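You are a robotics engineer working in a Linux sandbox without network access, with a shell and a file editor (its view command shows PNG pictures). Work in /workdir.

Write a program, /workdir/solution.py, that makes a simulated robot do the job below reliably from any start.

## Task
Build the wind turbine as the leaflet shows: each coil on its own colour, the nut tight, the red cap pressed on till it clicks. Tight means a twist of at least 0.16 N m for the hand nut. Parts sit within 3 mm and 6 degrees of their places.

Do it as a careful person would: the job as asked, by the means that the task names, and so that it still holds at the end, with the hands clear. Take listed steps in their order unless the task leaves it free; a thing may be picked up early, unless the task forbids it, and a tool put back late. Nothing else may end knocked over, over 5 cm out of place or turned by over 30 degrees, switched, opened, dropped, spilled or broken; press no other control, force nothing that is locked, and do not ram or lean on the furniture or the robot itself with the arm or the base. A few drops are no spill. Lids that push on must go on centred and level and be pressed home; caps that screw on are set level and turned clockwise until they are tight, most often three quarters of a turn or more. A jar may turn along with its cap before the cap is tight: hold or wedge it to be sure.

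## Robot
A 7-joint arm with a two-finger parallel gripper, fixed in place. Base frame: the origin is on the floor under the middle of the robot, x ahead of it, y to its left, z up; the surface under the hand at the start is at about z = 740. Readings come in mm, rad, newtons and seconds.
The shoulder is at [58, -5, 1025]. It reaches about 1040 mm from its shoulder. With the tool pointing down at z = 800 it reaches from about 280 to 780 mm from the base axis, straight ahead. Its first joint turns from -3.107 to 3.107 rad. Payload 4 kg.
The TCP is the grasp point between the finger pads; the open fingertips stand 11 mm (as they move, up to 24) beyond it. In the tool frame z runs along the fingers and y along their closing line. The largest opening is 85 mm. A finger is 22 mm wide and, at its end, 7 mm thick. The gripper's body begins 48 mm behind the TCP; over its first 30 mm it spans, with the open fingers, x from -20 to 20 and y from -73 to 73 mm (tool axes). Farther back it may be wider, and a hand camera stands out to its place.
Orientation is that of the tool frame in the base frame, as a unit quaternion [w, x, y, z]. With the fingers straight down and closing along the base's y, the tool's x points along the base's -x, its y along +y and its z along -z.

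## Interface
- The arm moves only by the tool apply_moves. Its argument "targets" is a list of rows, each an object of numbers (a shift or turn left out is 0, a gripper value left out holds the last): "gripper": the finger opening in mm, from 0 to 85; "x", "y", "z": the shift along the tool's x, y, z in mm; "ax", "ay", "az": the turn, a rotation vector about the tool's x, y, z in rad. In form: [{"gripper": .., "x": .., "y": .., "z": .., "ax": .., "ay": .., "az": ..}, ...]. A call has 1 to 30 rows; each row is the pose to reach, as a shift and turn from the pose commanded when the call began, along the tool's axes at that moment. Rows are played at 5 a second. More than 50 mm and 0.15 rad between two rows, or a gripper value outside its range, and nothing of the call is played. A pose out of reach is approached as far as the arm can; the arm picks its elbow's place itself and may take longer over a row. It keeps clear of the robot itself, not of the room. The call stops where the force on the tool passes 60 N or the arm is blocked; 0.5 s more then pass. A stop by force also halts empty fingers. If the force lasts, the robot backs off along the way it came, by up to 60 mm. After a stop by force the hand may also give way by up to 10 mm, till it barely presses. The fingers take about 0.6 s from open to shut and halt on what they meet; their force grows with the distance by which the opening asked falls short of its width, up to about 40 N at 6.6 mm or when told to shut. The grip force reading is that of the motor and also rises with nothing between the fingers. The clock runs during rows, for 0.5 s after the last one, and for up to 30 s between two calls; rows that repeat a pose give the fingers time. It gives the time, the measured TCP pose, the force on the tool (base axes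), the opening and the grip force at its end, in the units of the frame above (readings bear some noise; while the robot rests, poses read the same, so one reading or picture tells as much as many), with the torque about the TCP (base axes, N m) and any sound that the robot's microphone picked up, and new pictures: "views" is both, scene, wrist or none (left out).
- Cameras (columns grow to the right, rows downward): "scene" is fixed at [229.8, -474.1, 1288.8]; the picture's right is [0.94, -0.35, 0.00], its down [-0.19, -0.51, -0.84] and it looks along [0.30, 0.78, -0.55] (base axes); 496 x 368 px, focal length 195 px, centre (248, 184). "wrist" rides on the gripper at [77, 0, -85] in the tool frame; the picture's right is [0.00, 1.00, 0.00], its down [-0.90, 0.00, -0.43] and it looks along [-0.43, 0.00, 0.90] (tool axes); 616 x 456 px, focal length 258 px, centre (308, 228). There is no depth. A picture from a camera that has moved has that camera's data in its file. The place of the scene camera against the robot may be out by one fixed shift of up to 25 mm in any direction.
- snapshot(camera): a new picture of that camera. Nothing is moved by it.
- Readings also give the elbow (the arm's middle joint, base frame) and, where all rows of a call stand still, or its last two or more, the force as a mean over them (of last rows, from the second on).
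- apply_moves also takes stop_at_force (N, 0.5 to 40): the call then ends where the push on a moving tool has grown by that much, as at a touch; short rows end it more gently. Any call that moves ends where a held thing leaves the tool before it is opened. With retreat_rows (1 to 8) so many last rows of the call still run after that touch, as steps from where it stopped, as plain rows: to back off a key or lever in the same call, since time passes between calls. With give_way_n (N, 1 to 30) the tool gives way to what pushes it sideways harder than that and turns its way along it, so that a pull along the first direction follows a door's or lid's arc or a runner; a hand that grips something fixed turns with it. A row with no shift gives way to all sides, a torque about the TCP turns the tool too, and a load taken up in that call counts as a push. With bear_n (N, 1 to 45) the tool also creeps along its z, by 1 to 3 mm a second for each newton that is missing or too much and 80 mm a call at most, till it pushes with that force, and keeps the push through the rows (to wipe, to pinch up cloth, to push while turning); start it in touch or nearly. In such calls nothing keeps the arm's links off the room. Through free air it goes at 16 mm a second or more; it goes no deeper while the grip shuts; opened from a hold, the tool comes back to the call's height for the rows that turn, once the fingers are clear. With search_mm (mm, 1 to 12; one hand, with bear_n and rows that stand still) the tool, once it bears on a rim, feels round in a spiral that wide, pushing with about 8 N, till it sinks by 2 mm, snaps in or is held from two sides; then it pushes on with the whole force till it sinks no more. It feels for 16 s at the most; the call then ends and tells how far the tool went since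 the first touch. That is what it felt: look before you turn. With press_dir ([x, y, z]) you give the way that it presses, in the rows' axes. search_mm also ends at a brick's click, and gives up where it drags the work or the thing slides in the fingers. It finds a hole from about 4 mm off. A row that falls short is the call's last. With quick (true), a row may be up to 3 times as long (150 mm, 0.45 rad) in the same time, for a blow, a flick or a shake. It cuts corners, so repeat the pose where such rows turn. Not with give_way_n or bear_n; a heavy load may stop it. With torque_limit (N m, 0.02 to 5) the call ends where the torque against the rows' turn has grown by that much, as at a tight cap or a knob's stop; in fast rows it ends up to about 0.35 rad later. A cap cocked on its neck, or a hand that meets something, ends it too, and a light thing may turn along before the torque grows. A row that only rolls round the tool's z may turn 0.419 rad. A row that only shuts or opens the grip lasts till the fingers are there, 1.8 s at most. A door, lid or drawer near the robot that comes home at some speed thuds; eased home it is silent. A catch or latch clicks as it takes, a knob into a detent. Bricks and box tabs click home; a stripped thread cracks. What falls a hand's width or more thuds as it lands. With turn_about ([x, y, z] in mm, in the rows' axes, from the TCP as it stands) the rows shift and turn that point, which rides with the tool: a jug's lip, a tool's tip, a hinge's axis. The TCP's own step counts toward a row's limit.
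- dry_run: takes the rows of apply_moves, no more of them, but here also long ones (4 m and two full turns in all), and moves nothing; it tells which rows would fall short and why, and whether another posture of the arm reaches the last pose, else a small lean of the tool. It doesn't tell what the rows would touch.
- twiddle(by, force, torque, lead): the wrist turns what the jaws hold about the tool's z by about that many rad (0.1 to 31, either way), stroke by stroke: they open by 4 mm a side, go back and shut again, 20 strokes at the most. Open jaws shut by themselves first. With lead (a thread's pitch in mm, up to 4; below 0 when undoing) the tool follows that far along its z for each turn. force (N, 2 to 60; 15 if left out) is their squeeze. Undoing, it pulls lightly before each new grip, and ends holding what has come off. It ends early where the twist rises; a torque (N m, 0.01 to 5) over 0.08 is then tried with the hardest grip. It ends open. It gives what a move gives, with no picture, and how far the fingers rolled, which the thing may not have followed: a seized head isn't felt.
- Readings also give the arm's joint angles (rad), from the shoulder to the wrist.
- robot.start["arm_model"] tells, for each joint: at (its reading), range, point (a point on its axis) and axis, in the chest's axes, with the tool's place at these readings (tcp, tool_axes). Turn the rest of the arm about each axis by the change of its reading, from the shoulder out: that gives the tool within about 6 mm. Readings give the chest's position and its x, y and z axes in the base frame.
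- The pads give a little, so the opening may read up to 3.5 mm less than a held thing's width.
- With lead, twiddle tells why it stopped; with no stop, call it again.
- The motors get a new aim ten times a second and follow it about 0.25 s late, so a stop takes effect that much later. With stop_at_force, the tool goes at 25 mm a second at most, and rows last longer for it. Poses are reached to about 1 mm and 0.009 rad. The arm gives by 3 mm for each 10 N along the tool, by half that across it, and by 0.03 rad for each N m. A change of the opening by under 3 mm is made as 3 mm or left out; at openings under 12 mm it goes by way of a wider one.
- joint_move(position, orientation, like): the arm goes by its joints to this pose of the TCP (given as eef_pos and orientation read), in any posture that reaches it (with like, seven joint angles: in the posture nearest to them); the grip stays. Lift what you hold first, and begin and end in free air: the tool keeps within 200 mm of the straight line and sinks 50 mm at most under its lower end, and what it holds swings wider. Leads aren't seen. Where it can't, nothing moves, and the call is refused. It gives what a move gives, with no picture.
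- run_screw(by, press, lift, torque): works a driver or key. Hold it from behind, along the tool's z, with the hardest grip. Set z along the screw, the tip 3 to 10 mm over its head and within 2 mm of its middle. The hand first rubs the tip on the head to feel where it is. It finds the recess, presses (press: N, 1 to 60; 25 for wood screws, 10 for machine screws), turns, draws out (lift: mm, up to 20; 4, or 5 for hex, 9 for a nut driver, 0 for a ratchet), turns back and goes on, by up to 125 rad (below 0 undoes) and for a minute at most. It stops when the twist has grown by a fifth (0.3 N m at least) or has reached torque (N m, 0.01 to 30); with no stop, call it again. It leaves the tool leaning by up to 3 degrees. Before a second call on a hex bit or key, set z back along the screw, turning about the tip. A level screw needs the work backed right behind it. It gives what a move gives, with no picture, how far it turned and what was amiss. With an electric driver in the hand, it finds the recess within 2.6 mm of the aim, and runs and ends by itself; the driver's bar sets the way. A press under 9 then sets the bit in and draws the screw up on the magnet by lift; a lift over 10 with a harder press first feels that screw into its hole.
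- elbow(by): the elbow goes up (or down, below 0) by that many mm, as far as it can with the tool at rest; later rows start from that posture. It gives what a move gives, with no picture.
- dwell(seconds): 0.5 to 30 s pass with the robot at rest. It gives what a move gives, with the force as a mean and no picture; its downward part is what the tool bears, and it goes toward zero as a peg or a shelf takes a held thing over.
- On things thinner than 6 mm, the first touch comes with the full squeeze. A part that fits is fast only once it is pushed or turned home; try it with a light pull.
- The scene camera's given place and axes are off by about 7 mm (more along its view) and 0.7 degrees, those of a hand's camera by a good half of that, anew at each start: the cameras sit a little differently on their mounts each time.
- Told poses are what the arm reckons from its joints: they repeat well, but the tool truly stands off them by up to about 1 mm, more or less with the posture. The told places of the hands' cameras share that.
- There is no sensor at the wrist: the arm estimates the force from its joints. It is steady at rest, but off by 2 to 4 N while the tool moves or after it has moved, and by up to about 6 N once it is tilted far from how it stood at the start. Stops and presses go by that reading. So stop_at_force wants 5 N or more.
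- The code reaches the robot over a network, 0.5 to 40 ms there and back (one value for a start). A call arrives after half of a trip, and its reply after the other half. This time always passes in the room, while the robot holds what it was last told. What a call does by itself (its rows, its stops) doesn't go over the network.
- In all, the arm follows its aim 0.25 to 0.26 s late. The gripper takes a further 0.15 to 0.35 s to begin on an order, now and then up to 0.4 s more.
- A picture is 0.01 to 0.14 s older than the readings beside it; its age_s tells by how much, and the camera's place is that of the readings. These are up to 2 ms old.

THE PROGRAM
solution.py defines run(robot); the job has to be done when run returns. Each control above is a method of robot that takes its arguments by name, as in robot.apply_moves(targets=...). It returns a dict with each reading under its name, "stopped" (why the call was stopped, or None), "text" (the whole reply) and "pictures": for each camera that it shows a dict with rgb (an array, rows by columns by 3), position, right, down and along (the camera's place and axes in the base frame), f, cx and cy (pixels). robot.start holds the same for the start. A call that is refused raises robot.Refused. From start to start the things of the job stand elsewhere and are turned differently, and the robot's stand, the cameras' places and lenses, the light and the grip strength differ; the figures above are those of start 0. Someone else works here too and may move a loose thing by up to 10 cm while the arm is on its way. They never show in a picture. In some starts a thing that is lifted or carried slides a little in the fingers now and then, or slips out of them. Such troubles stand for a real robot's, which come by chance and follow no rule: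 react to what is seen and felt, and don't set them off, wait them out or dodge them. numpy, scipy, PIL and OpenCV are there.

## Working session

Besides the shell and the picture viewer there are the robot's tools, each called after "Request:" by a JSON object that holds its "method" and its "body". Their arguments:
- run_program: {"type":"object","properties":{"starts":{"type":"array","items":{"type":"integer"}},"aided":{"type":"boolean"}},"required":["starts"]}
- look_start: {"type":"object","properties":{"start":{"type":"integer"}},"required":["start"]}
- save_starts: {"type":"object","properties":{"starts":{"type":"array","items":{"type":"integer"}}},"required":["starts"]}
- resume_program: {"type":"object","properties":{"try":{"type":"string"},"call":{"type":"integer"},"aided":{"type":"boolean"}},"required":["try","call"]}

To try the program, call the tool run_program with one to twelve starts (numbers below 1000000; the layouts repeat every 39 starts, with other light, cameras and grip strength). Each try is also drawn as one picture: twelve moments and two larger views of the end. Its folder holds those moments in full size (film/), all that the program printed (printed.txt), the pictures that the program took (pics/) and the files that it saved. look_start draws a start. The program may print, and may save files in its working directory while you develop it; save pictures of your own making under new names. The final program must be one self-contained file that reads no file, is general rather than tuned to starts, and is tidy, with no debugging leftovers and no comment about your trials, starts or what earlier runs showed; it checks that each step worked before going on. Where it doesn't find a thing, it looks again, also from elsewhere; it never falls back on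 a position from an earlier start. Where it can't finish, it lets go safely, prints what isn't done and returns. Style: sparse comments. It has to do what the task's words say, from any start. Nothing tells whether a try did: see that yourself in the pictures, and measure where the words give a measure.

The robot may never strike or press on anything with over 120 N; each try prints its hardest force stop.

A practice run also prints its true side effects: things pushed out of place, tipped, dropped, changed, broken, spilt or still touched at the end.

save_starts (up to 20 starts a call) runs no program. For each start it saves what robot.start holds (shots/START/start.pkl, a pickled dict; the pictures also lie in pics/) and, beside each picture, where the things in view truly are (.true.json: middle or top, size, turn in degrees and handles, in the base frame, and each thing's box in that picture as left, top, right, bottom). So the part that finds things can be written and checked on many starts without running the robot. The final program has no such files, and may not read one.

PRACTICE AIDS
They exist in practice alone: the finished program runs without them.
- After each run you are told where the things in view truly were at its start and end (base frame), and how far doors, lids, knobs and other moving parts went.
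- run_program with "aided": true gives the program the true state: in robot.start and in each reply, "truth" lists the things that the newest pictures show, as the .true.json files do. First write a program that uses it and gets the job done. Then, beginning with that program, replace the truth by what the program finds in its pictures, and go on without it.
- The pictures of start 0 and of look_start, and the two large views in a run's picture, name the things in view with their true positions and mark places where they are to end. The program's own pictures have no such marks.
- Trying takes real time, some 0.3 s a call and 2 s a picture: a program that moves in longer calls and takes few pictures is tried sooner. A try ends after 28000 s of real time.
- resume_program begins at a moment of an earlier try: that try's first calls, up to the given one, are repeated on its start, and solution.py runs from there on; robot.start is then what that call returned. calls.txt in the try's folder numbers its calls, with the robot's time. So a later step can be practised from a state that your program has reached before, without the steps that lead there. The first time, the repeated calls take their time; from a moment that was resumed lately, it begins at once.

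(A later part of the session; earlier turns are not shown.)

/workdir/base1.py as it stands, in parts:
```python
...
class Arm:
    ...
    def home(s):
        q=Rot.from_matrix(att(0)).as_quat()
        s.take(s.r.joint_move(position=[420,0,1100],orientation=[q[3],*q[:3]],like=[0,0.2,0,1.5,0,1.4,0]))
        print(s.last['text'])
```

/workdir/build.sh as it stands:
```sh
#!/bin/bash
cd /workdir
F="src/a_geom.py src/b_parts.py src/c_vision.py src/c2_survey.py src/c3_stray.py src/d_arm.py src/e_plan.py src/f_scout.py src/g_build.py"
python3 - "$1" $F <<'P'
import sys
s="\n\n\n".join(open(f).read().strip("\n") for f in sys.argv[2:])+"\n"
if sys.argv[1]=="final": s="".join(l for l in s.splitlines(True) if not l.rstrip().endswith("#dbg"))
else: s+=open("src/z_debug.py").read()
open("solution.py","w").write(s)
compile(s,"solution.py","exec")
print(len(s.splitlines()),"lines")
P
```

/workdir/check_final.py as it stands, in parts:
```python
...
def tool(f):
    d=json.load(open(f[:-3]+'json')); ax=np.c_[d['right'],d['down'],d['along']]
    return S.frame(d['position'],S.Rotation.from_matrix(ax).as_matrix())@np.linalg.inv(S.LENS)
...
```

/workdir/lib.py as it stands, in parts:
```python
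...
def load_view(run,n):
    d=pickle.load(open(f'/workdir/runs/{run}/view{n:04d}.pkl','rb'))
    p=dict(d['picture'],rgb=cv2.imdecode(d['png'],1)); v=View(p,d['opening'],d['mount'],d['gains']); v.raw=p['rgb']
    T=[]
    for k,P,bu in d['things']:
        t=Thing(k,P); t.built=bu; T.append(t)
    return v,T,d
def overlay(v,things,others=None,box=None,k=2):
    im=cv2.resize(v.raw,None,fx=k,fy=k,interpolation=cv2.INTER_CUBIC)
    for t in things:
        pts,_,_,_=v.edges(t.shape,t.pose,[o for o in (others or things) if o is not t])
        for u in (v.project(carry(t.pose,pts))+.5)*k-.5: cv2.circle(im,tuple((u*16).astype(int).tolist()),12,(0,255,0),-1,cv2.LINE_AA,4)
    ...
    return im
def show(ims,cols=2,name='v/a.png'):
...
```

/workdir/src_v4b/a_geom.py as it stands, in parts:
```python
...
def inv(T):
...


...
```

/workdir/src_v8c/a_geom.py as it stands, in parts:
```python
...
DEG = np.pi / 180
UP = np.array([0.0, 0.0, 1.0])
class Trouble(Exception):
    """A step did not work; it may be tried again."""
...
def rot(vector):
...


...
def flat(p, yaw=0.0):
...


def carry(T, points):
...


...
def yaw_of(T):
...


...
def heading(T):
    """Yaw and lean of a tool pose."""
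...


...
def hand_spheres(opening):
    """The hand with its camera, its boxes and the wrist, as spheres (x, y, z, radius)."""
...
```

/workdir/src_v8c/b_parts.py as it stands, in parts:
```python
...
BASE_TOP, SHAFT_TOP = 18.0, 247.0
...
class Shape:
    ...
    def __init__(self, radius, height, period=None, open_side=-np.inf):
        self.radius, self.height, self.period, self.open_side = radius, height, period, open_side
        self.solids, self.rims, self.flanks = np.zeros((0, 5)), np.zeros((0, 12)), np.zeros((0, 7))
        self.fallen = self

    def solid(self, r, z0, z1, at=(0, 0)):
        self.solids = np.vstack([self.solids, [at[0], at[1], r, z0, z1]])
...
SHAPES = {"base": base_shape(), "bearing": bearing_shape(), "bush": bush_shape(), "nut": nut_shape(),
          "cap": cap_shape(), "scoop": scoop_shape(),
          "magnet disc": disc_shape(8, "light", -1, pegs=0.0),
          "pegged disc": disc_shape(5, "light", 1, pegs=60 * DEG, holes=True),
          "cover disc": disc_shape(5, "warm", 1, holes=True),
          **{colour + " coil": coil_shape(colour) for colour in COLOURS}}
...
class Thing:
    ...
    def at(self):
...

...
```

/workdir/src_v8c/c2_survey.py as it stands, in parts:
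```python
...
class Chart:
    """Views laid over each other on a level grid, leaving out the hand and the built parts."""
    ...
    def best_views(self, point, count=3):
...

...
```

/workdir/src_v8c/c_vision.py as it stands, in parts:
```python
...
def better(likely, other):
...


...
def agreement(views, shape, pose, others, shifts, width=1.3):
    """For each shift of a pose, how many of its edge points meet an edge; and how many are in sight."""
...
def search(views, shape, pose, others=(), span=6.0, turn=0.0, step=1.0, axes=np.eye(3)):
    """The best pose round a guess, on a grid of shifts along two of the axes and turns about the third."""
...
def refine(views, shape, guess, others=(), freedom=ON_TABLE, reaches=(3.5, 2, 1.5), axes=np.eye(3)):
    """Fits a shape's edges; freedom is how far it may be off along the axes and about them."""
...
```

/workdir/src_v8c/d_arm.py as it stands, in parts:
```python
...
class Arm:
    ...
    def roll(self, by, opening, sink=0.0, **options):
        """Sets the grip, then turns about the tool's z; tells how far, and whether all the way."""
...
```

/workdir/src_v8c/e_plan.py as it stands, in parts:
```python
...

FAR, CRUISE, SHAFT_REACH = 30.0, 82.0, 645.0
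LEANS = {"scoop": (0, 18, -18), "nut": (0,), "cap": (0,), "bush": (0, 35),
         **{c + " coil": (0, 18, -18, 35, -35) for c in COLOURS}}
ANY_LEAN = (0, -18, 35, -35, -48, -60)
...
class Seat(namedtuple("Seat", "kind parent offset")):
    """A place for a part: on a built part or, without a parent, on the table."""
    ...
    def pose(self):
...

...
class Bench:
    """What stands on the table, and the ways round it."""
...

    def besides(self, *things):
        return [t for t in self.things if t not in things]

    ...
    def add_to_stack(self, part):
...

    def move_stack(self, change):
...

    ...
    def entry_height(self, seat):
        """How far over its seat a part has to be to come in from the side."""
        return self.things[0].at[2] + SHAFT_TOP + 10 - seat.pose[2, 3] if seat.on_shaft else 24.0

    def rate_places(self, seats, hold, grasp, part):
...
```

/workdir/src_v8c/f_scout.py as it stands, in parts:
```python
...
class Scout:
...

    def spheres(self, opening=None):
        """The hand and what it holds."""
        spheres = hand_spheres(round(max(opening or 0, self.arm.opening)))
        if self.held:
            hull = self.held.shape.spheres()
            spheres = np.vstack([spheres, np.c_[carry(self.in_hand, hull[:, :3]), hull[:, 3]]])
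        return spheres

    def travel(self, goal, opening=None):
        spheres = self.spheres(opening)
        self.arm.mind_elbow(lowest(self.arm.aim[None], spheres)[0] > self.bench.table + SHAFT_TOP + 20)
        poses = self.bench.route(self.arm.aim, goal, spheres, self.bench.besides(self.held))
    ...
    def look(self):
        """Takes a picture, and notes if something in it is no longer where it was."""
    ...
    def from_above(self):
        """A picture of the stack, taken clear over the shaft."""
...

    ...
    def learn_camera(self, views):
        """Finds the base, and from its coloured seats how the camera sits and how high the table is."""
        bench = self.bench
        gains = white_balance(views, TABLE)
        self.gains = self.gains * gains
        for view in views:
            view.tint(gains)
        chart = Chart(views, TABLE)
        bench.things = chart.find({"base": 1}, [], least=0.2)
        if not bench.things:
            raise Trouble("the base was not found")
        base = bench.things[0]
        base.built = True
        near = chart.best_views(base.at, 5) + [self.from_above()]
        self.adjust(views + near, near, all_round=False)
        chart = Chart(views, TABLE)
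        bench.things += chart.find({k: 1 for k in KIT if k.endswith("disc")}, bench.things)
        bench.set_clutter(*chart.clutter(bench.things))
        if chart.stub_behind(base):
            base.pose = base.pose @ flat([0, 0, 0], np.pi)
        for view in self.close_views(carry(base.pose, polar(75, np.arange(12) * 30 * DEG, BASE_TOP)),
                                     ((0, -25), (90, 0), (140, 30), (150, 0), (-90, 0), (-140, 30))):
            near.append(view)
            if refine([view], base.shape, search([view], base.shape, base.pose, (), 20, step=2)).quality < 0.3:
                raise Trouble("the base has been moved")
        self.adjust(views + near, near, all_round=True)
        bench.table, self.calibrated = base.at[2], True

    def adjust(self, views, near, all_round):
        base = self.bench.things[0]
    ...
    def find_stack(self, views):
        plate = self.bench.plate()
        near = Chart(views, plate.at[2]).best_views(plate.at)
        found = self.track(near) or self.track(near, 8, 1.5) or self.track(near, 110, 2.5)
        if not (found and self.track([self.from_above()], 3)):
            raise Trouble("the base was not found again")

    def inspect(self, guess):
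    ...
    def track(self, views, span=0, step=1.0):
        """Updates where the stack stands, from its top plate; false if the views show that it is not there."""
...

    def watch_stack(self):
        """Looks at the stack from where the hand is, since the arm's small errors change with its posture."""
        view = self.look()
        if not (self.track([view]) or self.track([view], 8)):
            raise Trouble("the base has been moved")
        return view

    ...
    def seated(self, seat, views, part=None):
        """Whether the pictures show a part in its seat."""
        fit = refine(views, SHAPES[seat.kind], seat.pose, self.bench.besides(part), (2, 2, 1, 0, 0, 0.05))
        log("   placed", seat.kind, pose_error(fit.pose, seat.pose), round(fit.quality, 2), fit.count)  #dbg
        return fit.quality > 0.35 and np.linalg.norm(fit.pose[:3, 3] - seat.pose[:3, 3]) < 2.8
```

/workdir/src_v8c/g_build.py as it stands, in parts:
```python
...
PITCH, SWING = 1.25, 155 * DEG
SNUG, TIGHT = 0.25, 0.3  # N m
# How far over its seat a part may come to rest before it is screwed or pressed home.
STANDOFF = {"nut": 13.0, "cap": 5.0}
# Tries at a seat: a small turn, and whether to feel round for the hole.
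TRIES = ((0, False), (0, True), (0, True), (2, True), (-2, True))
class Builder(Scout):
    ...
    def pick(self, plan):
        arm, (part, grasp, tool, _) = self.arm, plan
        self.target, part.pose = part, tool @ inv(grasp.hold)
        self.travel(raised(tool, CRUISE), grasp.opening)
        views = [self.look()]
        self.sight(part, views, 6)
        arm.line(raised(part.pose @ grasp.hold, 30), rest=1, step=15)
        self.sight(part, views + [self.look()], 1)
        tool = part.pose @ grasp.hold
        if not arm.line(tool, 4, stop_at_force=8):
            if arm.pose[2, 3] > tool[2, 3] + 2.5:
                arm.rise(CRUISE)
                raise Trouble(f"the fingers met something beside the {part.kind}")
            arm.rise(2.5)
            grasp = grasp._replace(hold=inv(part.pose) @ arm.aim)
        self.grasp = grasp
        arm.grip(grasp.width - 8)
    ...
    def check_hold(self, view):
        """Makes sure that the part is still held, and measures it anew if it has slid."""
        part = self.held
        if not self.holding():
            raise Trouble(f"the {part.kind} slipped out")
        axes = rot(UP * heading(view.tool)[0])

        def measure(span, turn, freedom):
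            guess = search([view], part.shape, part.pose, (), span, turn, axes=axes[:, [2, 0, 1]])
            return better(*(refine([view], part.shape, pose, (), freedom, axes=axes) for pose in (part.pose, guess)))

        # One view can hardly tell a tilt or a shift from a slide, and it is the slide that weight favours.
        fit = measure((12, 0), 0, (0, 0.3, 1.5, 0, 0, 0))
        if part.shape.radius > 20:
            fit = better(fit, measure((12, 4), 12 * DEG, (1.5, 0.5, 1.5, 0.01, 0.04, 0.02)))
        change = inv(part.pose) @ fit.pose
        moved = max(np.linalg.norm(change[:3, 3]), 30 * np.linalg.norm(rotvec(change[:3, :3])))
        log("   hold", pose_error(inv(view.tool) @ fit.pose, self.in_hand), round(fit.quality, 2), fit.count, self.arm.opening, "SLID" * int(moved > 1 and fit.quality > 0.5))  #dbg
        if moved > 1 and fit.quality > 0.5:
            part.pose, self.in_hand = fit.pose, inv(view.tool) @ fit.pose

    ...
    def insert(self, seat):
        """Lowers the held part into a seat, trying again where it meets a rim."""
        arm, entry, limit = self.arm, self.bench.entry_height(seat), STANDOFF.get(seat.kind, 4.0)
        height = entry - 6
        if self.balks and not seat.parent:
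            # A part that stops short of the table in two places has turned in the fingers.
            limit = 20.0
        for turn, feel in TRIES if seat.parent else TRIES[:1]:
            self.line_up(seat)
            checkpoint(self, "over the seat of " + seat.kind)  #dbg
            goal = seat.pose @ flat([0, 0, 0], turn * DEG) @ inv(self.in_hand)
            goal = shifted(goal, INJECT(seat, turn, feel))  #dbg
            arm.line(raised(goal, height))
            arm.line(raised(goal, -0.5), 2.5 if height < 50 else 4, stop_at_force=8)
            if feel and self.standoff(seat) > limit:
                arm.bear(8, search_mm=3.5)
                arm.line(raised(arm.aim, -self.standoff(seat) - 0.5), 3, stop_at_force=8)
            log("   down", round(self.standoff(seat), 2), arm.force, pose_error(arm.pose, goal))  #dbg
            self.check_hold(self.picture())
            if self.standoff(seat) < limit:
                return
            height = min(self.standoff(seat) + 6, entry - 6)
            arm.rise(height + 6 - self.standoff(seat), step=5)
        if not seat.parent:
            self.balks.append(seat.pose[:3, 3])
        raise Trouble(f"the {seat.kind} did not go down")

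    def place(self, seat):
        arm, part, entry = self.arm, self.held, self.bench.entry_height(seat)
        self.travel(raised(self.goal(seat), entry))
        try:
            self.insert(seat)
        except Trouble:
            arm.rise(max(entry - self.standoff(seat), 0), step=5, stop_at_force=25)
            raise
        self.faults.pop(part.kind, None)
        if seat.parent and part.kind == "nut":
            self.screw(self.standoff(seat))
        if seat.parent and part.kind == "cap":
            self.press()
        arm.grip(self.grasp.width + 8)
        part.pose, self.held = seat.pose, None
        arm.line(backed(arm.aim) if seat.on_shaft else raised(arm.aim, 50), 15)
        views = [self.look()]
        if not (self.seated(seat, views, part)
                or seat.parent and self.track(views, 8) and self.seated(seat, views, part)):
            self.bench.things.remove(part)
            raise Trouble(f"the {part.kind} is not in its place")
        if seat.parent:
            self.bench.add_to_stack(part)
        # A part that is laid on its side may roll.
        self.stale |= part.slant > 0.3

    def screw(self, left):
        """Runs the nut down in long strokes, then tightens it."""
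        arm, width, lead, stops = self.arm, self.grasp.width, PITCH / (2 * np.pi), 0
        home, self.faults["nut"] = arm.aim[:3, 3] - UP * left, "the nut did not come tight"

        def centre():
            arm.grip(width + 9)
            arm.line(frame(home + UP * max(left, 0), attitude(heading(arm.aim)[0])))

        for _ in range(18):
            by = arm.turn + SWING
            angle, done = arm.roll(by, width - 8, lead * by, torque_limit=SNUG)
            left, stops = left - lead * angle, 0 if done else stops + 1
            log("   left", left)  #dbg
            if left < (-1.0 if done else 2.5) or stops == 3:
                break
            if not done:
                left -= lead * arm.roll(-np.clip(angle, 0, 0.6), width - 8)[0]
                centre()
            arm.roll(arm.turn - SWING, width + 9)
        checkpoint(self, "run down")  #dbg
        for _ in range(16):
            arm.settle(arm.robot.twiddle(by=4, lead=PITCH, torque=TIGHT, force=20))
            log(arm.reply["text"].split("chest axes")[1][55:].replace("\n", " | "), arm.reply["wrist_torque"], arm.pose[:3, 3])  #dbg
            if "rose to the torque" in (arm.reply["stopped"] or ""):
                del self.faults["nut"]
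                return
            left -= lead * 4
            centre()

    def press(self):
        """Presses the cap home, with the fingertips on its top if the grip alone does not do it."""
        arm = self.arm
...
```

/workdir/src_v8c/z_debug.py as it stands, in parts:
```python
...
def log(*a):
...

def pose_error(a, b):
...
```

```bash
cd /workdir && OMP_NUM_THREADS=1 python3 - <<'P'
exec(open('lib.py').read())
ims=[]
for run,ns in (('051_start1042',(332,335,338,340,343)),):
  for n in ns:
    v,T,d=load_view(run,n); part=T[d['held'][0]]; part.pose=v.tool@d['held'][1]
    axes=rot(UP*heading(v.tool)[0])
    def measure(span,turn,freedom):
        guess=search([v],part.shape,part.pose,(),span,turn,axes=axes[:,[2,0,1]])
        return [refine([v],part.shape,pose,(),freedom,axes=axes) for pose in (part.pose,guess)]
    for span in (12,20):
        fs=measure((span,0),0,(0,.3,1.5,0,0,0))+measure((span,4),12*DEG,(1.5,.5,1.5,.01,.04,.02))
        print(n,span,[(pose_error(inv(v.tool)@f.pose,d['held'][1]),round(f.quality,2)) for f in fs[1::2]],round(fs[0].quality,2))
    t=Thing('scoop',fs[1].pose); ims.append(overlay(v,[t],[],box=(200,140,380,330),k=4))
show(ims[1:],2)
P
```

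```text
332 12 [([-0.0, 0.2, 0.66, 0.0, -0.0, 0.0], np.float32(0.71)), ([-0.72, -0.17, 1.95, -0.01, -0.04, 0.65], np.float32(0.79))] 0.66
332 20 [([-0.0, 0.2, 0.66, 0.0, -0.0, 0.0], np.float32(0.71)), ([-0.72, -0.17, 1.95, -0.01, -0.04, 0.65], np.float32(0.79))] 0.66
335 12 [([0.03, 0.15, 14.07, -0.0, -0.0, -0.0], np.float32(0.46)), ([-0.73, 0.28, 12.73, 0.01, -1.37, -0.18], np.float32(0.49))] 0.2
335 20 [([0.03, 0.08, 14.39, -0.0, -0.0, -0.0], np.float32(0.49)), ([-0.93, 0.16, 15.9, -0.23, -0.18, -0.67], np.float32(0.57))] 0.2
338 12 [([0.02, -0.02, 13.76, -0.0, 0.0, -0.0], np.float32(0.45)), ([-0.9, -0.02, 12.45, -0.09, -1.64, 0.1], np.float32(0.44))] 0.15
338 20 [([0.02, -0.08, 14.14, -0.0, 0.0, -0.0], np.float32(0.49)), ([-0.9, -0.02, 12.45, -0.09, -1.64, 0.1], np.float32(0.44))] 0.15
340 12 [([0.03, -0.07, 14.03, 0.0, -0.0, -0.0], np.float32(0.6)), ([-0.43, 0.01, 12.65, 0.05, -1.18, -0.08], np.float32(0.58))] 0.3
340 20 [([0.03, -0.11, 14.31, 0.0, -0.0, -0.0], np.float32(0.6)), ([-0.17, -0.07, 14.18, -0.06, -0.31, -0.32], np.float32(0.63))] 0.3
343 12 [([0.0, -0.1, -0.33, -0.0, 0.0, -0.0], np.float32(0.51)), ([-0.06, -0.14, -0.85, 0.06, -0.45, -0.18], np.float32(0.54))] 0.52
343 20 [([0.0, -0.1, -0.33, -0.0, 0.0, -0.0], np.float32(0.51)), ([-0.06, -0.14, -0.85, 0.06, -0.45, -0.18], np.float32(0.54))] 0.52
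```

View /workdir/v/a.png

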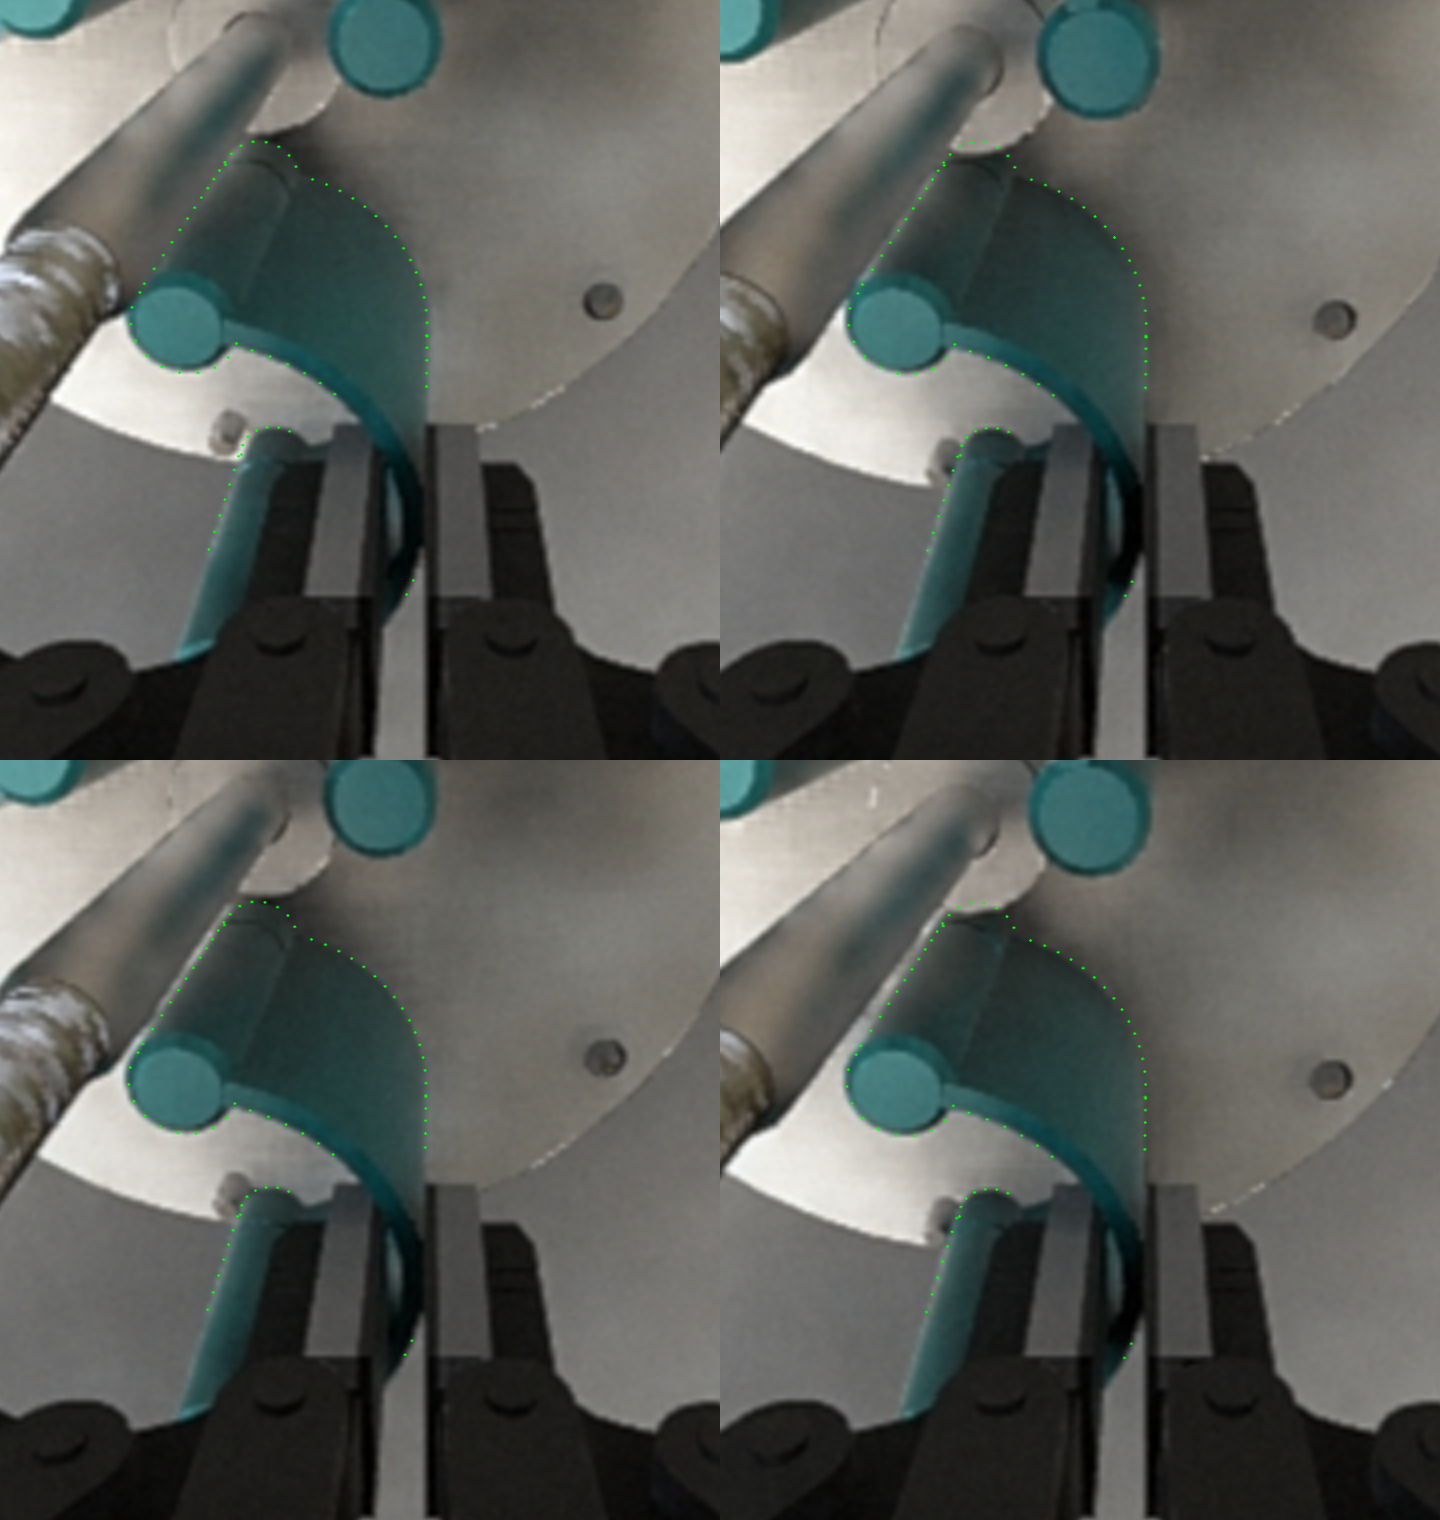

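```bash
cd /workdir && python3 - <<'P'
import re
def sub(f,a,b):
    s=open(f).read(); assert s.count(a)==1,(f,a,s.count(a)); open(f,'w').write(s.replace(a,b))
E,F,G='src/e_plan.py','src/f_scout.py','src/g_build.py'
sub(E,'FAR, CRUISE, SHAFT_REACH = 30.0, 82.0, 645.0\n','FAR, CRUISE, SHAFT_REACH = 30.0, 82.0, 645.0\nSAG = 12.0  # room left under a carried part, in case it slides in the fingers\n')
sub(E,'''        return self.things[0].at[2] + SHAFT_TOP + 10 - seat.pose[2, 3] if seat.on_shaft else 24.0
''','''        return SAG + (self.things[0].at[2] + SHAFT_TOP + 10 - seat.pose[2, 3] if seat.on_shaft else 24.0)
''')
sub(E,'''    def besides(self, *things):''','''    def deck(self):
        """The topmost plate and what is built on it."""
        stack = self.stack()
        return stack[stack.index(self.plate()):]

    def besides(self, *things):''')
sub(F,'''    def spheres(self, opening=None):
        """The hand and what it holds."""
        spheres = hand_spheres(round(max(opening or 0, self.arm.opening)))
        if self.held:
            hull = self.held.shape.spheres()
            spheres = np.vstack([spheres, np.c_[carry(self.in_hand, hull[:, :3]), hull[:, 3]]])
        return spheres

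    def travel(self, goal, opening=None):
        spheres = self.spheres(opening)
''','''    def spheres(self, opening=None, sag=0.0):
        """The hand and what it holds, with that part's underside lowered by sag."""
        spheres = hand_spheres(round(max(opening or 0, self.arm.opening)))
        if self.held:
            hull, up = self.held.shape.spheres(), self.arm.aim[2, :3]
            centres = carry(self.in_hand, hull[:, :3])
            centres[centres @ up < (centres @ up).min() + 5] -= sag * up
            spheres = np.vstack([spheres, np.c_[centres, hull[:, 3]]])
        return spheres

    def travel(self, goal, opening=None):
        spheres = self.spheres(opening, SAG)
''')
sub(F,'''        plate = self.bench.plate()
        near = Chart(views, plate.at[2]).best_views(plate.at)
        found = self.track(near) or self.track(near, 8, 1.5) or self.track(near, 110, 2.5)
        if not (found and self.track([self.from_above()], 3)):
            raise Trouble("the base was not found again")
''','''        """Finds the stack again, and takes scoops that are off their pegs out of the count."""
        plate, *parts = self.bench.deck()
        near = Chart(views, plate.at[2]).best_views(plate.at)
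        found = self.track(near) or self.track(near, 8, 1.5) or self.track(near, 110, 2.5)
        if not (found and self.track(above := [self.from_above()], 3)):
            raise Trouble("the base was not found again")
        self.follow_rotor(above)
        for part in parts:
            if part.kind == "scoop" and not self.seated(part, above, part):
                self.bench.things.remove(part)
''')
sub(F,'''    def watch_stack(self):''','''    def follow_rotor(self, views):
        """Finds out whether the rotor has spun, which the round rim of its top plate does not tell."""
        deck, plate = self.bench.deck(), self.bench.plate()
        if plate.shape.pegs is None:
            return
        angles, others = np.arange(-20, 21), self.bench.besides(*deck)
        spins = [plate.pose @ flat([0, 0, 0], a * DEG) @ inv(plate.pose) for a in angles]
        scores = np.array([sum(agreement(views, t.shape, spin @ t.pose, others, np.zeros((1, 3)))[0][0] for t in deck)
                           for spin in spins])
        if scores.max() > scores[abs(angles) <= 1].max() + 4:
            log("SPUN", angles[scores.argmax()], scores.max(), scores[abs(angles) <= 1].max())  #dbg
            self.bench.move_stack(spins[scores.argmax()])
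            self.track(views)

    def watch_stack(self):''')
sub(F,'''            raise Trouble("the base has been moved")
        return view

    def sight''','''            raise Trouble("the base has been moved")
        self.follow_rotor([view])
        return view

    def sight''')
sub(F,'''        fit = refine(views, SHAPES[seat.kind], seat.pose, self.bench.besides(part), (2, 2, 1, 0, 0, 0.05))
        log("   placed", seat.kind, pose_error(fit.pose, seat.pose), round(fit.quality, 2), fit.count)  #dbg
        return fit.quality > 0.35 and np.linalg.norm(fit.pose[:3, 3] - seat.pose[:3, 3]) < 2.8''','''        shape, others, freedom = SHAPES[seat.kind], self.bench.besides(part), (2, 2, 1, 0, 0, 0.05)
        fit = refine(views, shape, seat.pose, others, freedom)
        if seat.kind == "scoop":
            # With one post on its peg and the other beside it, much of a scoop is still in place.
            fit = better(fit, refine(views, shape, search(views, shape, seat.pose, others, 6, 12 * DEG), others, freedom))
        log("   placed", seat.kind, pose_error(fit.pose, seat.pose), round(fit.quality, 2), fit.count)  #dbg
        error = inv(seat.pose) @ fit.pose
        return fit.quality > 0.35 and np.linalg.norm(error[:3, 3]) < 2.8 and abs(yaw_of(error)) < 4 * DEG''')
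sub(G,'''STANDOFF = {"nut": 13.0, "cap": 5.0}
''','''STANDOFF = {"nut": 13.0, "cap": 5.0, "pegged disc": 2.5, "cover disc": 2.5}
''')
sub(G,'''# How far over its seat a part may come to rest before it is screwed or pressed home.''','''# How far over its seat a part may come to rest; the nut and the cap are then screwed or pressed home.''')
sub(G,'''        fit = measure((12, 0), 0, (0, 0.3, 1.5, 0, 0, 0))
        if part.shape.radius > 20:
            fit = better(fit, measure((12, 4), 12 * DEG, (1.5, 0.5, 1.5, 0.01, 0.04, 0.02)))
''','''        slide = 20 if part.kind == "scoop" else 12
        fit = measure((slide, 0), 0, (0, 0.3, 1.5, 0, 0, 0))
        if part.shape.radius > 20:
            fit = better(fit, measure((slide, 4), 12 * DEG, (1.5, 0.5, 1.5, 0.01, 0.04, 0.02)))
''')
sub(G,'''"SLID" * int(moved > 1 and fit.quality > 0.5))  #dbg
        if moved > 1 and fit.quality > 0.5:
''','''"SLID" * int(moved > 1 and fit.quality > (0.5 if moved < 5 else 0.4)))  #dbg
        if moved > 1 and fit.quality > (0.5 if moved < 5 else 0.4):
''')
sub(G,'''        arm, entry, limit = self.arm, self.bench.entry_height(seat), STANDOFF.get(seat.kind, 4.0)
''','''        arm, entry, limit = self.arm, self.bench.entry_height(seat) - SAG, STANDOFF.get(seat.kind, 4.0)
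''')
sub(G,'''        views = [self.look()]
        if not (self.seated(seat, views, part)
''','''        views = [self.look()]
        if seat.parent and part.kind == "scoop":
            self.follow_rotor(views)
        if not (self.seated(seat, views, part)
''')
sub(G,'''        if seat.parent:
            self.bench.add_to_stack(part)
''','''        if seat.parent:
            part.pose = seat.pose
            self.bench.add_to_stack(part)
''')
sub(G,'''                del self.faults["nut"]
                return
            left -= lead * 4
            centre()
''','''                del self.faults["nut"]
                break
            left -= lead * 4
            centre()
        # The strokes may leave the wrist at the end of its range.
        arm.roll(arm.turn - np.clip(arm.turn, -SWING, SWING), width + 9)
''')
sub('src/b_parts.py','''        self.fallen = self

''','''        self.fallen, self.pegs = self, None

''')
P
grep -n "pegs" src/*.py | grep -v "^src/c_vision" ; ./build.sh; awk 'length>120 && !/#dbg/' src/[a-g]*.py
```

```text
src/b_parts.py:23:        self.fallen, self.pegs = self, None
src/b_parts.py:156:def disc_shape(thickness, channel, sign, pegs=None, holes=False):
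src/b_parts.py:158:    shape.thickness, shape.pegs = thickness, pegs
src/b_parts.py:165:        if pegs is not None:
src/b_parts.py:167:                shape.solid(3, 0, thickness + 10, polar(r, a + pegs))
src/b_parts.py:199:          "magnet disc": disc_shape(8, "light", -1, pegs=0.0),
src/b_parts.py:200:          "pegged disc": disc_shape(5, "light", 1, pegs=60 * DEG, holes=True),
src/c2_survey.py:109:        pose = find_pegs(views, kind, fit.pose)
src/c3_stray.py:76:    return fit._replace(pose=find_pegs(views, kind, fit.pose))
src/e_plan.py:41:            # The pads have to come down between the inner pegs.
src/e_plan.py:42:            ways = [(a, 0, 0) for a in range(0, 120, 15)] if shape.pegs is None else \
src/e_plan.py:45:                yaw = turn * DEG + (shape.pegs or 0)
src/e_plan.py:231:            pegs, top = plate.shape.pegs, plate.shape.thickness
src/e_plan.py:232:            scoops = vacant([Seat("scoop", plate, flat(polar(49, a + pegs, top), a + pegs)) for a in THIRDS])
src/e_plan.py:234:            return scoops or [Seat(above, plate, flat(UP * (top + SCOOP_HEIGHT), pegs))]
src/f_scout.py:174:        """Finds the stack again, and takes scoops that are off their pegs out of the count."""
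src/f_scout.py:222:        if plate.shape.pegs is None:
2182 lines
            fit = better(fit, refine(views, shape, search(views, shape, seat.pose, others, 6, 12 * DEG), others, freedom))
```

```bash
cd /workdir && python3 - <<'P'
def sub(f,a,b):
    s=open(f).read(); assert s.count(a)==1,(f,a,s.count(a)); open(f,'w').write(s.replace(a,b))
sub('src/f_scout.py','''            fit = better(fit, refine(views, shape, search(views, shape, seat.pose, others, 6, 12 * DEG), others, freedom))
''','''            guess = search(views, shape, seat.pose, others, 6, 12 * DEG)
            fit = better(fit, refine(views, shape, guess, others, freedom))
''')
P
./build.sh; OMP_NUM_THREADS=1 python3 - <<'P'
exec(open('lib.py').read())
for run,n in (('051_start1042',346),('051_start1042',325),('051_start1042',309),('046_start199',275),('046_start777001',307),('047_start199',348)):
    v,T,d=load_view(run,n); b=Builder.__new__(Builder); b.bench=Bench(740); b.bench.things=T
    part=[t for t in T if t.kind=='scoop' and not t.built and t.at[2]>780][0]
    plate=b.bench.plate(); seat=Seat('scoop',plate,inv(plate.pose)@part.pose)
    t0=time.process_time(); b.follow_rotor([v]); print(run,n,b.seated(seat,[v],part),round(time.process_time()-t0,2))
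P
```

```text
2183 lines
SPUN -7 256.550724029541 84.39529991149902
   track pegged disc [0.15, 0.05, 0.05, 0.0, 0.0, 0.0] 0.99 66
   placed scoop [1.92, -3.87, -0.09, 0.0, 0.0, 8.74] 0.82 58
051_start1042 346 False 0.42
   placed scoop [0.32, 0.34, -0.24, 0.0, 0.0, 0.04] 0.86 34
051_start1042 325 True 0.28
   placed scoop [-0.22, 0.28, -0.24, 0.0, 0.0, 0.08] 0.93 35
051_start1042 309 True 0.17
Traceback (most recent call last):
  File "<stdin>", line 4, in <module>
IndexError: list index out of range
```

Request:
{"method": "resume_program", "body": {"try": "051_start1042", "call": 346, "aided": true}}

```text
start 1042: the program ran to its end; ended at 1301 s after 270 calls; force stops 0; side effects: none; picture: runs/052_start1042/film.png
truly, at the start (base frame, mm): turbine base middle [597.0, 0.0, 864.0], turned -90.0 degrees; red coil middle [400.0, 333.0, 748.0], turned 118.0 degrees; yellow coil middle [382.0, 7.0, 748.0], turned 145.0 degrees; blue coil middle [452.0, -3.0, 748.0], turned -20.0 degrees; red coil middle [361.0, 84.0, 748.0], turned -85.0 degrees; yellow coil middle [447.0, 64.0, 748.0], turned -161.0 degrees; blue coil middle [405.0, 245.0, 748.0], turned -36.0 degrees; ball bearing middle [448.0, -72.0, 746.0], turned 54.0 degrees; magnet disc middle [594.0, 232.0, 753.0], turned -80.0 degrees; wind scoop middle [374.0, -90.0, 775.0], turned 67.0 degrees; wind scoop middle [434.0, -244.0, 775.0], turned 46.0 degrees; wind scoop middle [383.0, -428.0, 775.0], turned -54.0 degrees; wind scoop middle [461.0, -149.0, 775.0], turned -86.0 degrees; wind scoop middle [591.0, -436.0, 775.0], turned -135.0 degrees; wind scoop middle [496.0, -408.0, 775.0], turned 119.0 degrees; pegged disc middle [610.0, -210.0, 751.0], turned -50.0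 degrees
truly, at the end (base frame, mm): turbine base middle [598.0, 0.0, 864.0], turned -91.0 degrees; magnet disc middle [591.0, 1.0, 793.0], turned -97.0 degrees; wind scoop middle [586.0, 51.0, 888.0], turned 83.0 degrees; wind scoop middle [550.0, -28.0, 888.0], turned -157.0 degrees; wind scoop middle [546.0, 22.0, 823.0], turned 143.0 degrees; pegged disc middle [591.0, 1.0, 859.0], turned 143.0 degrees; cover disc middle [591.0, 1.0, 924.0], turned -97.0 degrees; ball bearing middle [591.0, 1.0, 942.0], turned 144.0 degrees; hand nut middle [591.0, 0.0, 968.0], turned -48.0 degrees; rain cap middle [591.0, 0.0, 988.0], turned -83.0 degrees
The turbine is built.
```

```bash
cd /workdir; grep -v " pic \|found\|travel\|SHORT\|sight\|roll\|left" runs/052_start1042/log.txt | cut -c1-170 | head -90
```

```text
[346 0s 497r] resumed from /workdir/states/677.7_560_-47_977.pkl 677.7 [560.3, -47.1, 976.9]
[346 0s 497r] CHECKPOINT before cover disc
[346 0s 498r] plan cover disc 0 12.4 [35, 35]
[348 682s 500r]    track pegged disc [-0.2, 0.66, 0.16, 0.0, 0.0, 0.0] 0.76 34
[354 694s 507r]    grip 25.2 39.9 [-0.2  0.4  2.2]
[355 695s 508r]    taken [-0.8, 0.22, 1.2, 0.16, 0.0, 0.23] 0.96 130
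[355 695s 508r]    lift 169.5 [0. 0. 0.]
[359 704s 516r]    track pegged disc [-0.12, 0.45, 0.07, 0.0, 0.0, 0.0] 0.79 11
[359 704s 517r]    hold [-0.02, -0.06, -0.03, 0.0, -0.0, -0.0] 0.86 130 25.2 
[359 704s 517r] CHECKPOINT over the seat of cover disc
[361 710s 534r]    down 9.15 [-0.6 -0.1  2.8] [0.63, 0.52, 9.15, 0.22, -0.19, 0.16]
[362 711s 541r]    hold [-0.01, -0.04, -0.01, -0.0, 0.0, -0.0] 0.82 130 25.2 
[364 713s 552r]    track pegged disc [-0.07, 0.32, -0.03, 0.0, 0.0, 0.0] 0.86 17
[364 713s 552r] SPUN -7 42.362263679504395 22.903882026672363
[364 713s 552r]    track pegged disc [-0.1, 0.42, -0.12, 0.0, 0.0, 0.0] 0.93 15
[364 713s 553r]    hold [0.01, -0.04, 0.01, -0.0, 0.0, 0.0] 0.81 130 25.2 
[364 713s 553r] CHECKPOINT over the seat of cover disc
[367 733s 694r]    bear 8 {'search_mm': 3.5} [583.45   8.75 953.13] [ 2.3 -7.6  9.4] .0001, 1.0]]
[369 734s 703r]    down 3.13 [ 1.9 -7.4  9.4] [-0.13, 0.92, 2.66, -0.54, -1.46, -0.96]
[370 735s 708r]    hold [0.28, -0.12, 0.39, 0.0, -0.0, -0.0] 0.17 130 25.5 
[372 737s 727r]    track pegged disc [0.37, 0.8, -0.19, 0.0, 0.0, 0.16] 0.79 21
[372 737s 727r]    hold [0.11, -0.13, 0.16, 0.0, 0.0, 0.0] 0.17 130 25.2 
[372 737s 727r] CHECKPOINT over the seat of cover disc
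[375 757s 882r]    bear 8 {'search_mm': 3.5} [584.3    8.09 953.47] [-7.8  8.3  9.7] .0002, 1.0]]
[377 759s 894r]    down 2.8 [-8.3  8.8 11.2] [1.22, 0.36, 2.81, -0.23, 0.38, -0.33]
[378 759s 899r]    hold [-3.36, -0.44, -4.45, 0.15, -5.54, -0.05] 0.44 114 25.2 SLID
[380 761s 921r]    track pegged disc [1.7, 0.56, -0.05, 0.0, 0.0, 0.21] 0.82 24
[380 761s 921r] SPUN -3 21.46783673763275 6.7616190910339355
[380 761s 921r]    track pegged disc [1.69, 0.54, -0.03, 0.0, 0.0, -0.0] 0.75 22
[380 761s 922r]    hold [0.08, -0.09, 0.12, -0.0, 0.0, -0.0] 0.44 114 25.2 
[380 761s 922r] CHECKPOINT over the seat of cover disc
[383 781s 1091r]    bear 8 {'search_mm': 3.5} [585.97   8.14 953.37] [ 5.4 -5.7  9.3] 1.0]]
[385 783s 1107r]    down 8.46 [ 1.3 -0.9  3. ] [0.37, 2.17, 7.7, -2.24, 0.3, 0.44]
[386 784s 1113r]    hold [0.19, 0.16, 0.96, -0.42, 0.5, 0.74] 0.47 115 25.2 
[388 786s 1123r]    track pegged disc [1.34, 1.38, -0.3, 0.0, 0.0, 0.25] 0.74 25
[388 786s 1123r]    hold [1.8, -0.14, 3.68, 1.03, 2.28, -0.19] 0.74 129 25.2 SLID
[388 786s 1123r] CHECKPOINT over the seat of cover disc
[391 806s 1307r]    bear 8 {'search_mm': 3.5} [585.53  10.54 959.41] [ -5.5 -11.3  10.6] .0003, 1.0]]
[393 808s 1327r]    down 10.14 [-1.8 -3.5  1.3] [-0.49, 0.26, 9.95, -1.13, 0.06, 0.34]
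[394 809s 1335r]    hold [0.17, 0.24, -0.02, -0.25, 0.76, 0.24] 0.77 130 25.2 
[396 814s 1380r] TROUBLE the cover disc did not go down 
[398 820s 1386r]    hold [0.14, 0.22, 0.01, -0.19, 0.79, 0.33] 0.93 130 25.2 
[398 820s 1386r] CHECKPOINT over the seat of cover disc
[400 823s 1389r]    down 0.31 [1.  0.2 2.5] [0.06, -0.86, 0.24, -0.58, -0.12, 0.01]
[401 823s 1390r]    hold [0.19, 0.29, 0.03, -0.22, 0.68, 0.3] 0.98 130 25.2 
[404 827s 1392r]    placed cover disc [-0.27, -0.73, 0.05, 0.0, 0.0, 0.16] 0.98 158
[421 858s 1411r]    track pegged disc [-0.12, -0.5, -0.2, 0.0, 0.0, 1.11] 0.75 194
[423 861s 1413r]    track pegged disc [0.01, -0.22, 0.52, 0.0, 0.0, 1.71] 0.98 93
[423 861s 1413r]    placed scoop [-0.36, 0.13, -0.26, 0.0, 0.0, -0.44] 0.96 79
[423 861s 1414r]    placed scoop [0.43, 0.21, 0.06, 0.0, 0.0, -0.04] 0.86 112
[423 861s 1414r]    placed scoop [1.54, -3.89, -0.2, 0.0, 0.0, 8.84] 0.93 95
[435 894s 1462r]    stray cover disc free 1.0 [587.77 239.01 751.82] 0 -> 1.0 [587.73 239.   751.82] 0 790
[435 894s 1462r] SURVEY missing {'scoop': 1}
[435 894s 1463r]    placed scoop [1.5, -3.81, -0.89, 0.0, 0.0, 9.08] 0.94 148
[435 894s 1604r] SUSPECT scoop [545.74 -22.73 888.87] 0
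[446 946s 1636r]    stray scoop free 0.95 [547.43 -21.48 887.89] 0 -> 0.84 [547.31 -21.34 888.87] 0 402
[446 946s 1636r] SUSPECT scoop [545.74  31.27 888.87] 0
[446 946s 1636r] SUSPECT scoop [587.74 -25.73 888.87] 0
[446 946s 1636r] SUSPECT scoop [641.74  40.27 860.17] 90
[446 946s 1636r] SUSPECT scoop [681.    12.   775.32] 0
[446 946s 1636r] CHECKPOINT before scoop
[446 946s 1637r] plan scoop 84 4.3 [0, 0]
[452 968s 1653r]    grip 6.1 38.8 [1.7 0.9 1.8]
[453 968s 1657r]    taken [0.34, -0.11, 0.05, -0.0, -0.0, 0.41] 0.83 14
[453 968s 1657r]    lift 232.5 [0. 0. 0.]
[456 973s 1664r]    hold [-0.0, 0.15, -0.4, 0.0, 0.0, 0.0] 0.93 61 6.1 
[456 973s 1664r] CHECKPOINT over the seat of scoop
[458 976s 1666r]    down 0.23 [-0.7 -0.2  4.4] [0.06, -0.05, 0.21, 0.13, -0.03, 0.11]
[459 977s 1667r]    hold [0.0, 0.18, -0.38, 0.0, 0.0, -0.0] 0.8 61 6.1 
[462 980s 1669r]    placed scoop [-0.61, -0.7, 0.12, 0.0, 0.0, 0.12] 0.78 103
[462 980s 1669r] CHECKPOINT before scoop
[462 980s 1670r] plan scoop 0 4.3 [0, 0]
[468 989s 1675r]    grip 6.1 38.2 [1.3 0.2 3.3]
[469 989s 1676r]    taken [-0.02, -0.0, 0.08, -0.0, -0.0, 0.85] 0.75 61
[469 989s 1676r]    lift 233.87015628335308 [0. 0. 0.]
[472 995s 1680r]    track pegged disc [-0.2, 0.18, -0.24, 0.0, 0.0, 0.0] 1.0 40
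[472 995s 1681r]    hold [0.0, -0.04, 0.3, 0.0, -0.0, 0.0] 0.87 61 6.1 
[472 995s 1681r] CHECKPOINT over the seat of scoop
[474 998s 1688r]    down 0.04 [ 1.2 -1.2  2. ] [-0.18, 0.17, -0.0, 0.07, 0.07, -0.11]
[475 999s 1694r]    hold [0.0, 0.03, 0.36, 0.0, 0.0, 0.0] 0.65 61 6.1 
[478 1002s 1701r]    placed scoop [0.04, 0.39, -0.11, 0.0, 0.0, 0.77] 0.9 59
[478 1002s 1701r] CHECKPOINT before cover disc
[478 1002s 1701r] plan cover disc 0 11.8 [35, 35]
[480 1008s 1704r]    track pegged disc [-0.47, 0.4, -0.03, 0.0, 0.0, -0.25] 1.0 31
[486 1018s 1711r]    grip 25.2 39.3 [-1.4  1.5  1. ]
[487 1018s 1712r]    taken [0.09, 0.19, 0.19, -0.01, -0.0, -0.01] 0.97 130
[487 1018s 1712r]    lift 220.82628919582922 [0. 0. 0.]
[490 1026s 1720r]    track pegged disc [0.16, -0.04, 0.05, 0.0, 0.0, -0.0] 0.98 11
[490 1026s 1720r]    hold [-0.05, -0.13, -0.07, -0.0, 0.0, -0.0] 0.89 130 25.2 
[490 1026s 1720r] CHECKPOINT over the seat of cover disc
```

```bash
cd /workdir && cp -r src src_v9a
df -h /workdir | tail -1; ./build.sh
```

```text
/dev/vda        252G   22G   60G  27% /
2183 lines
```

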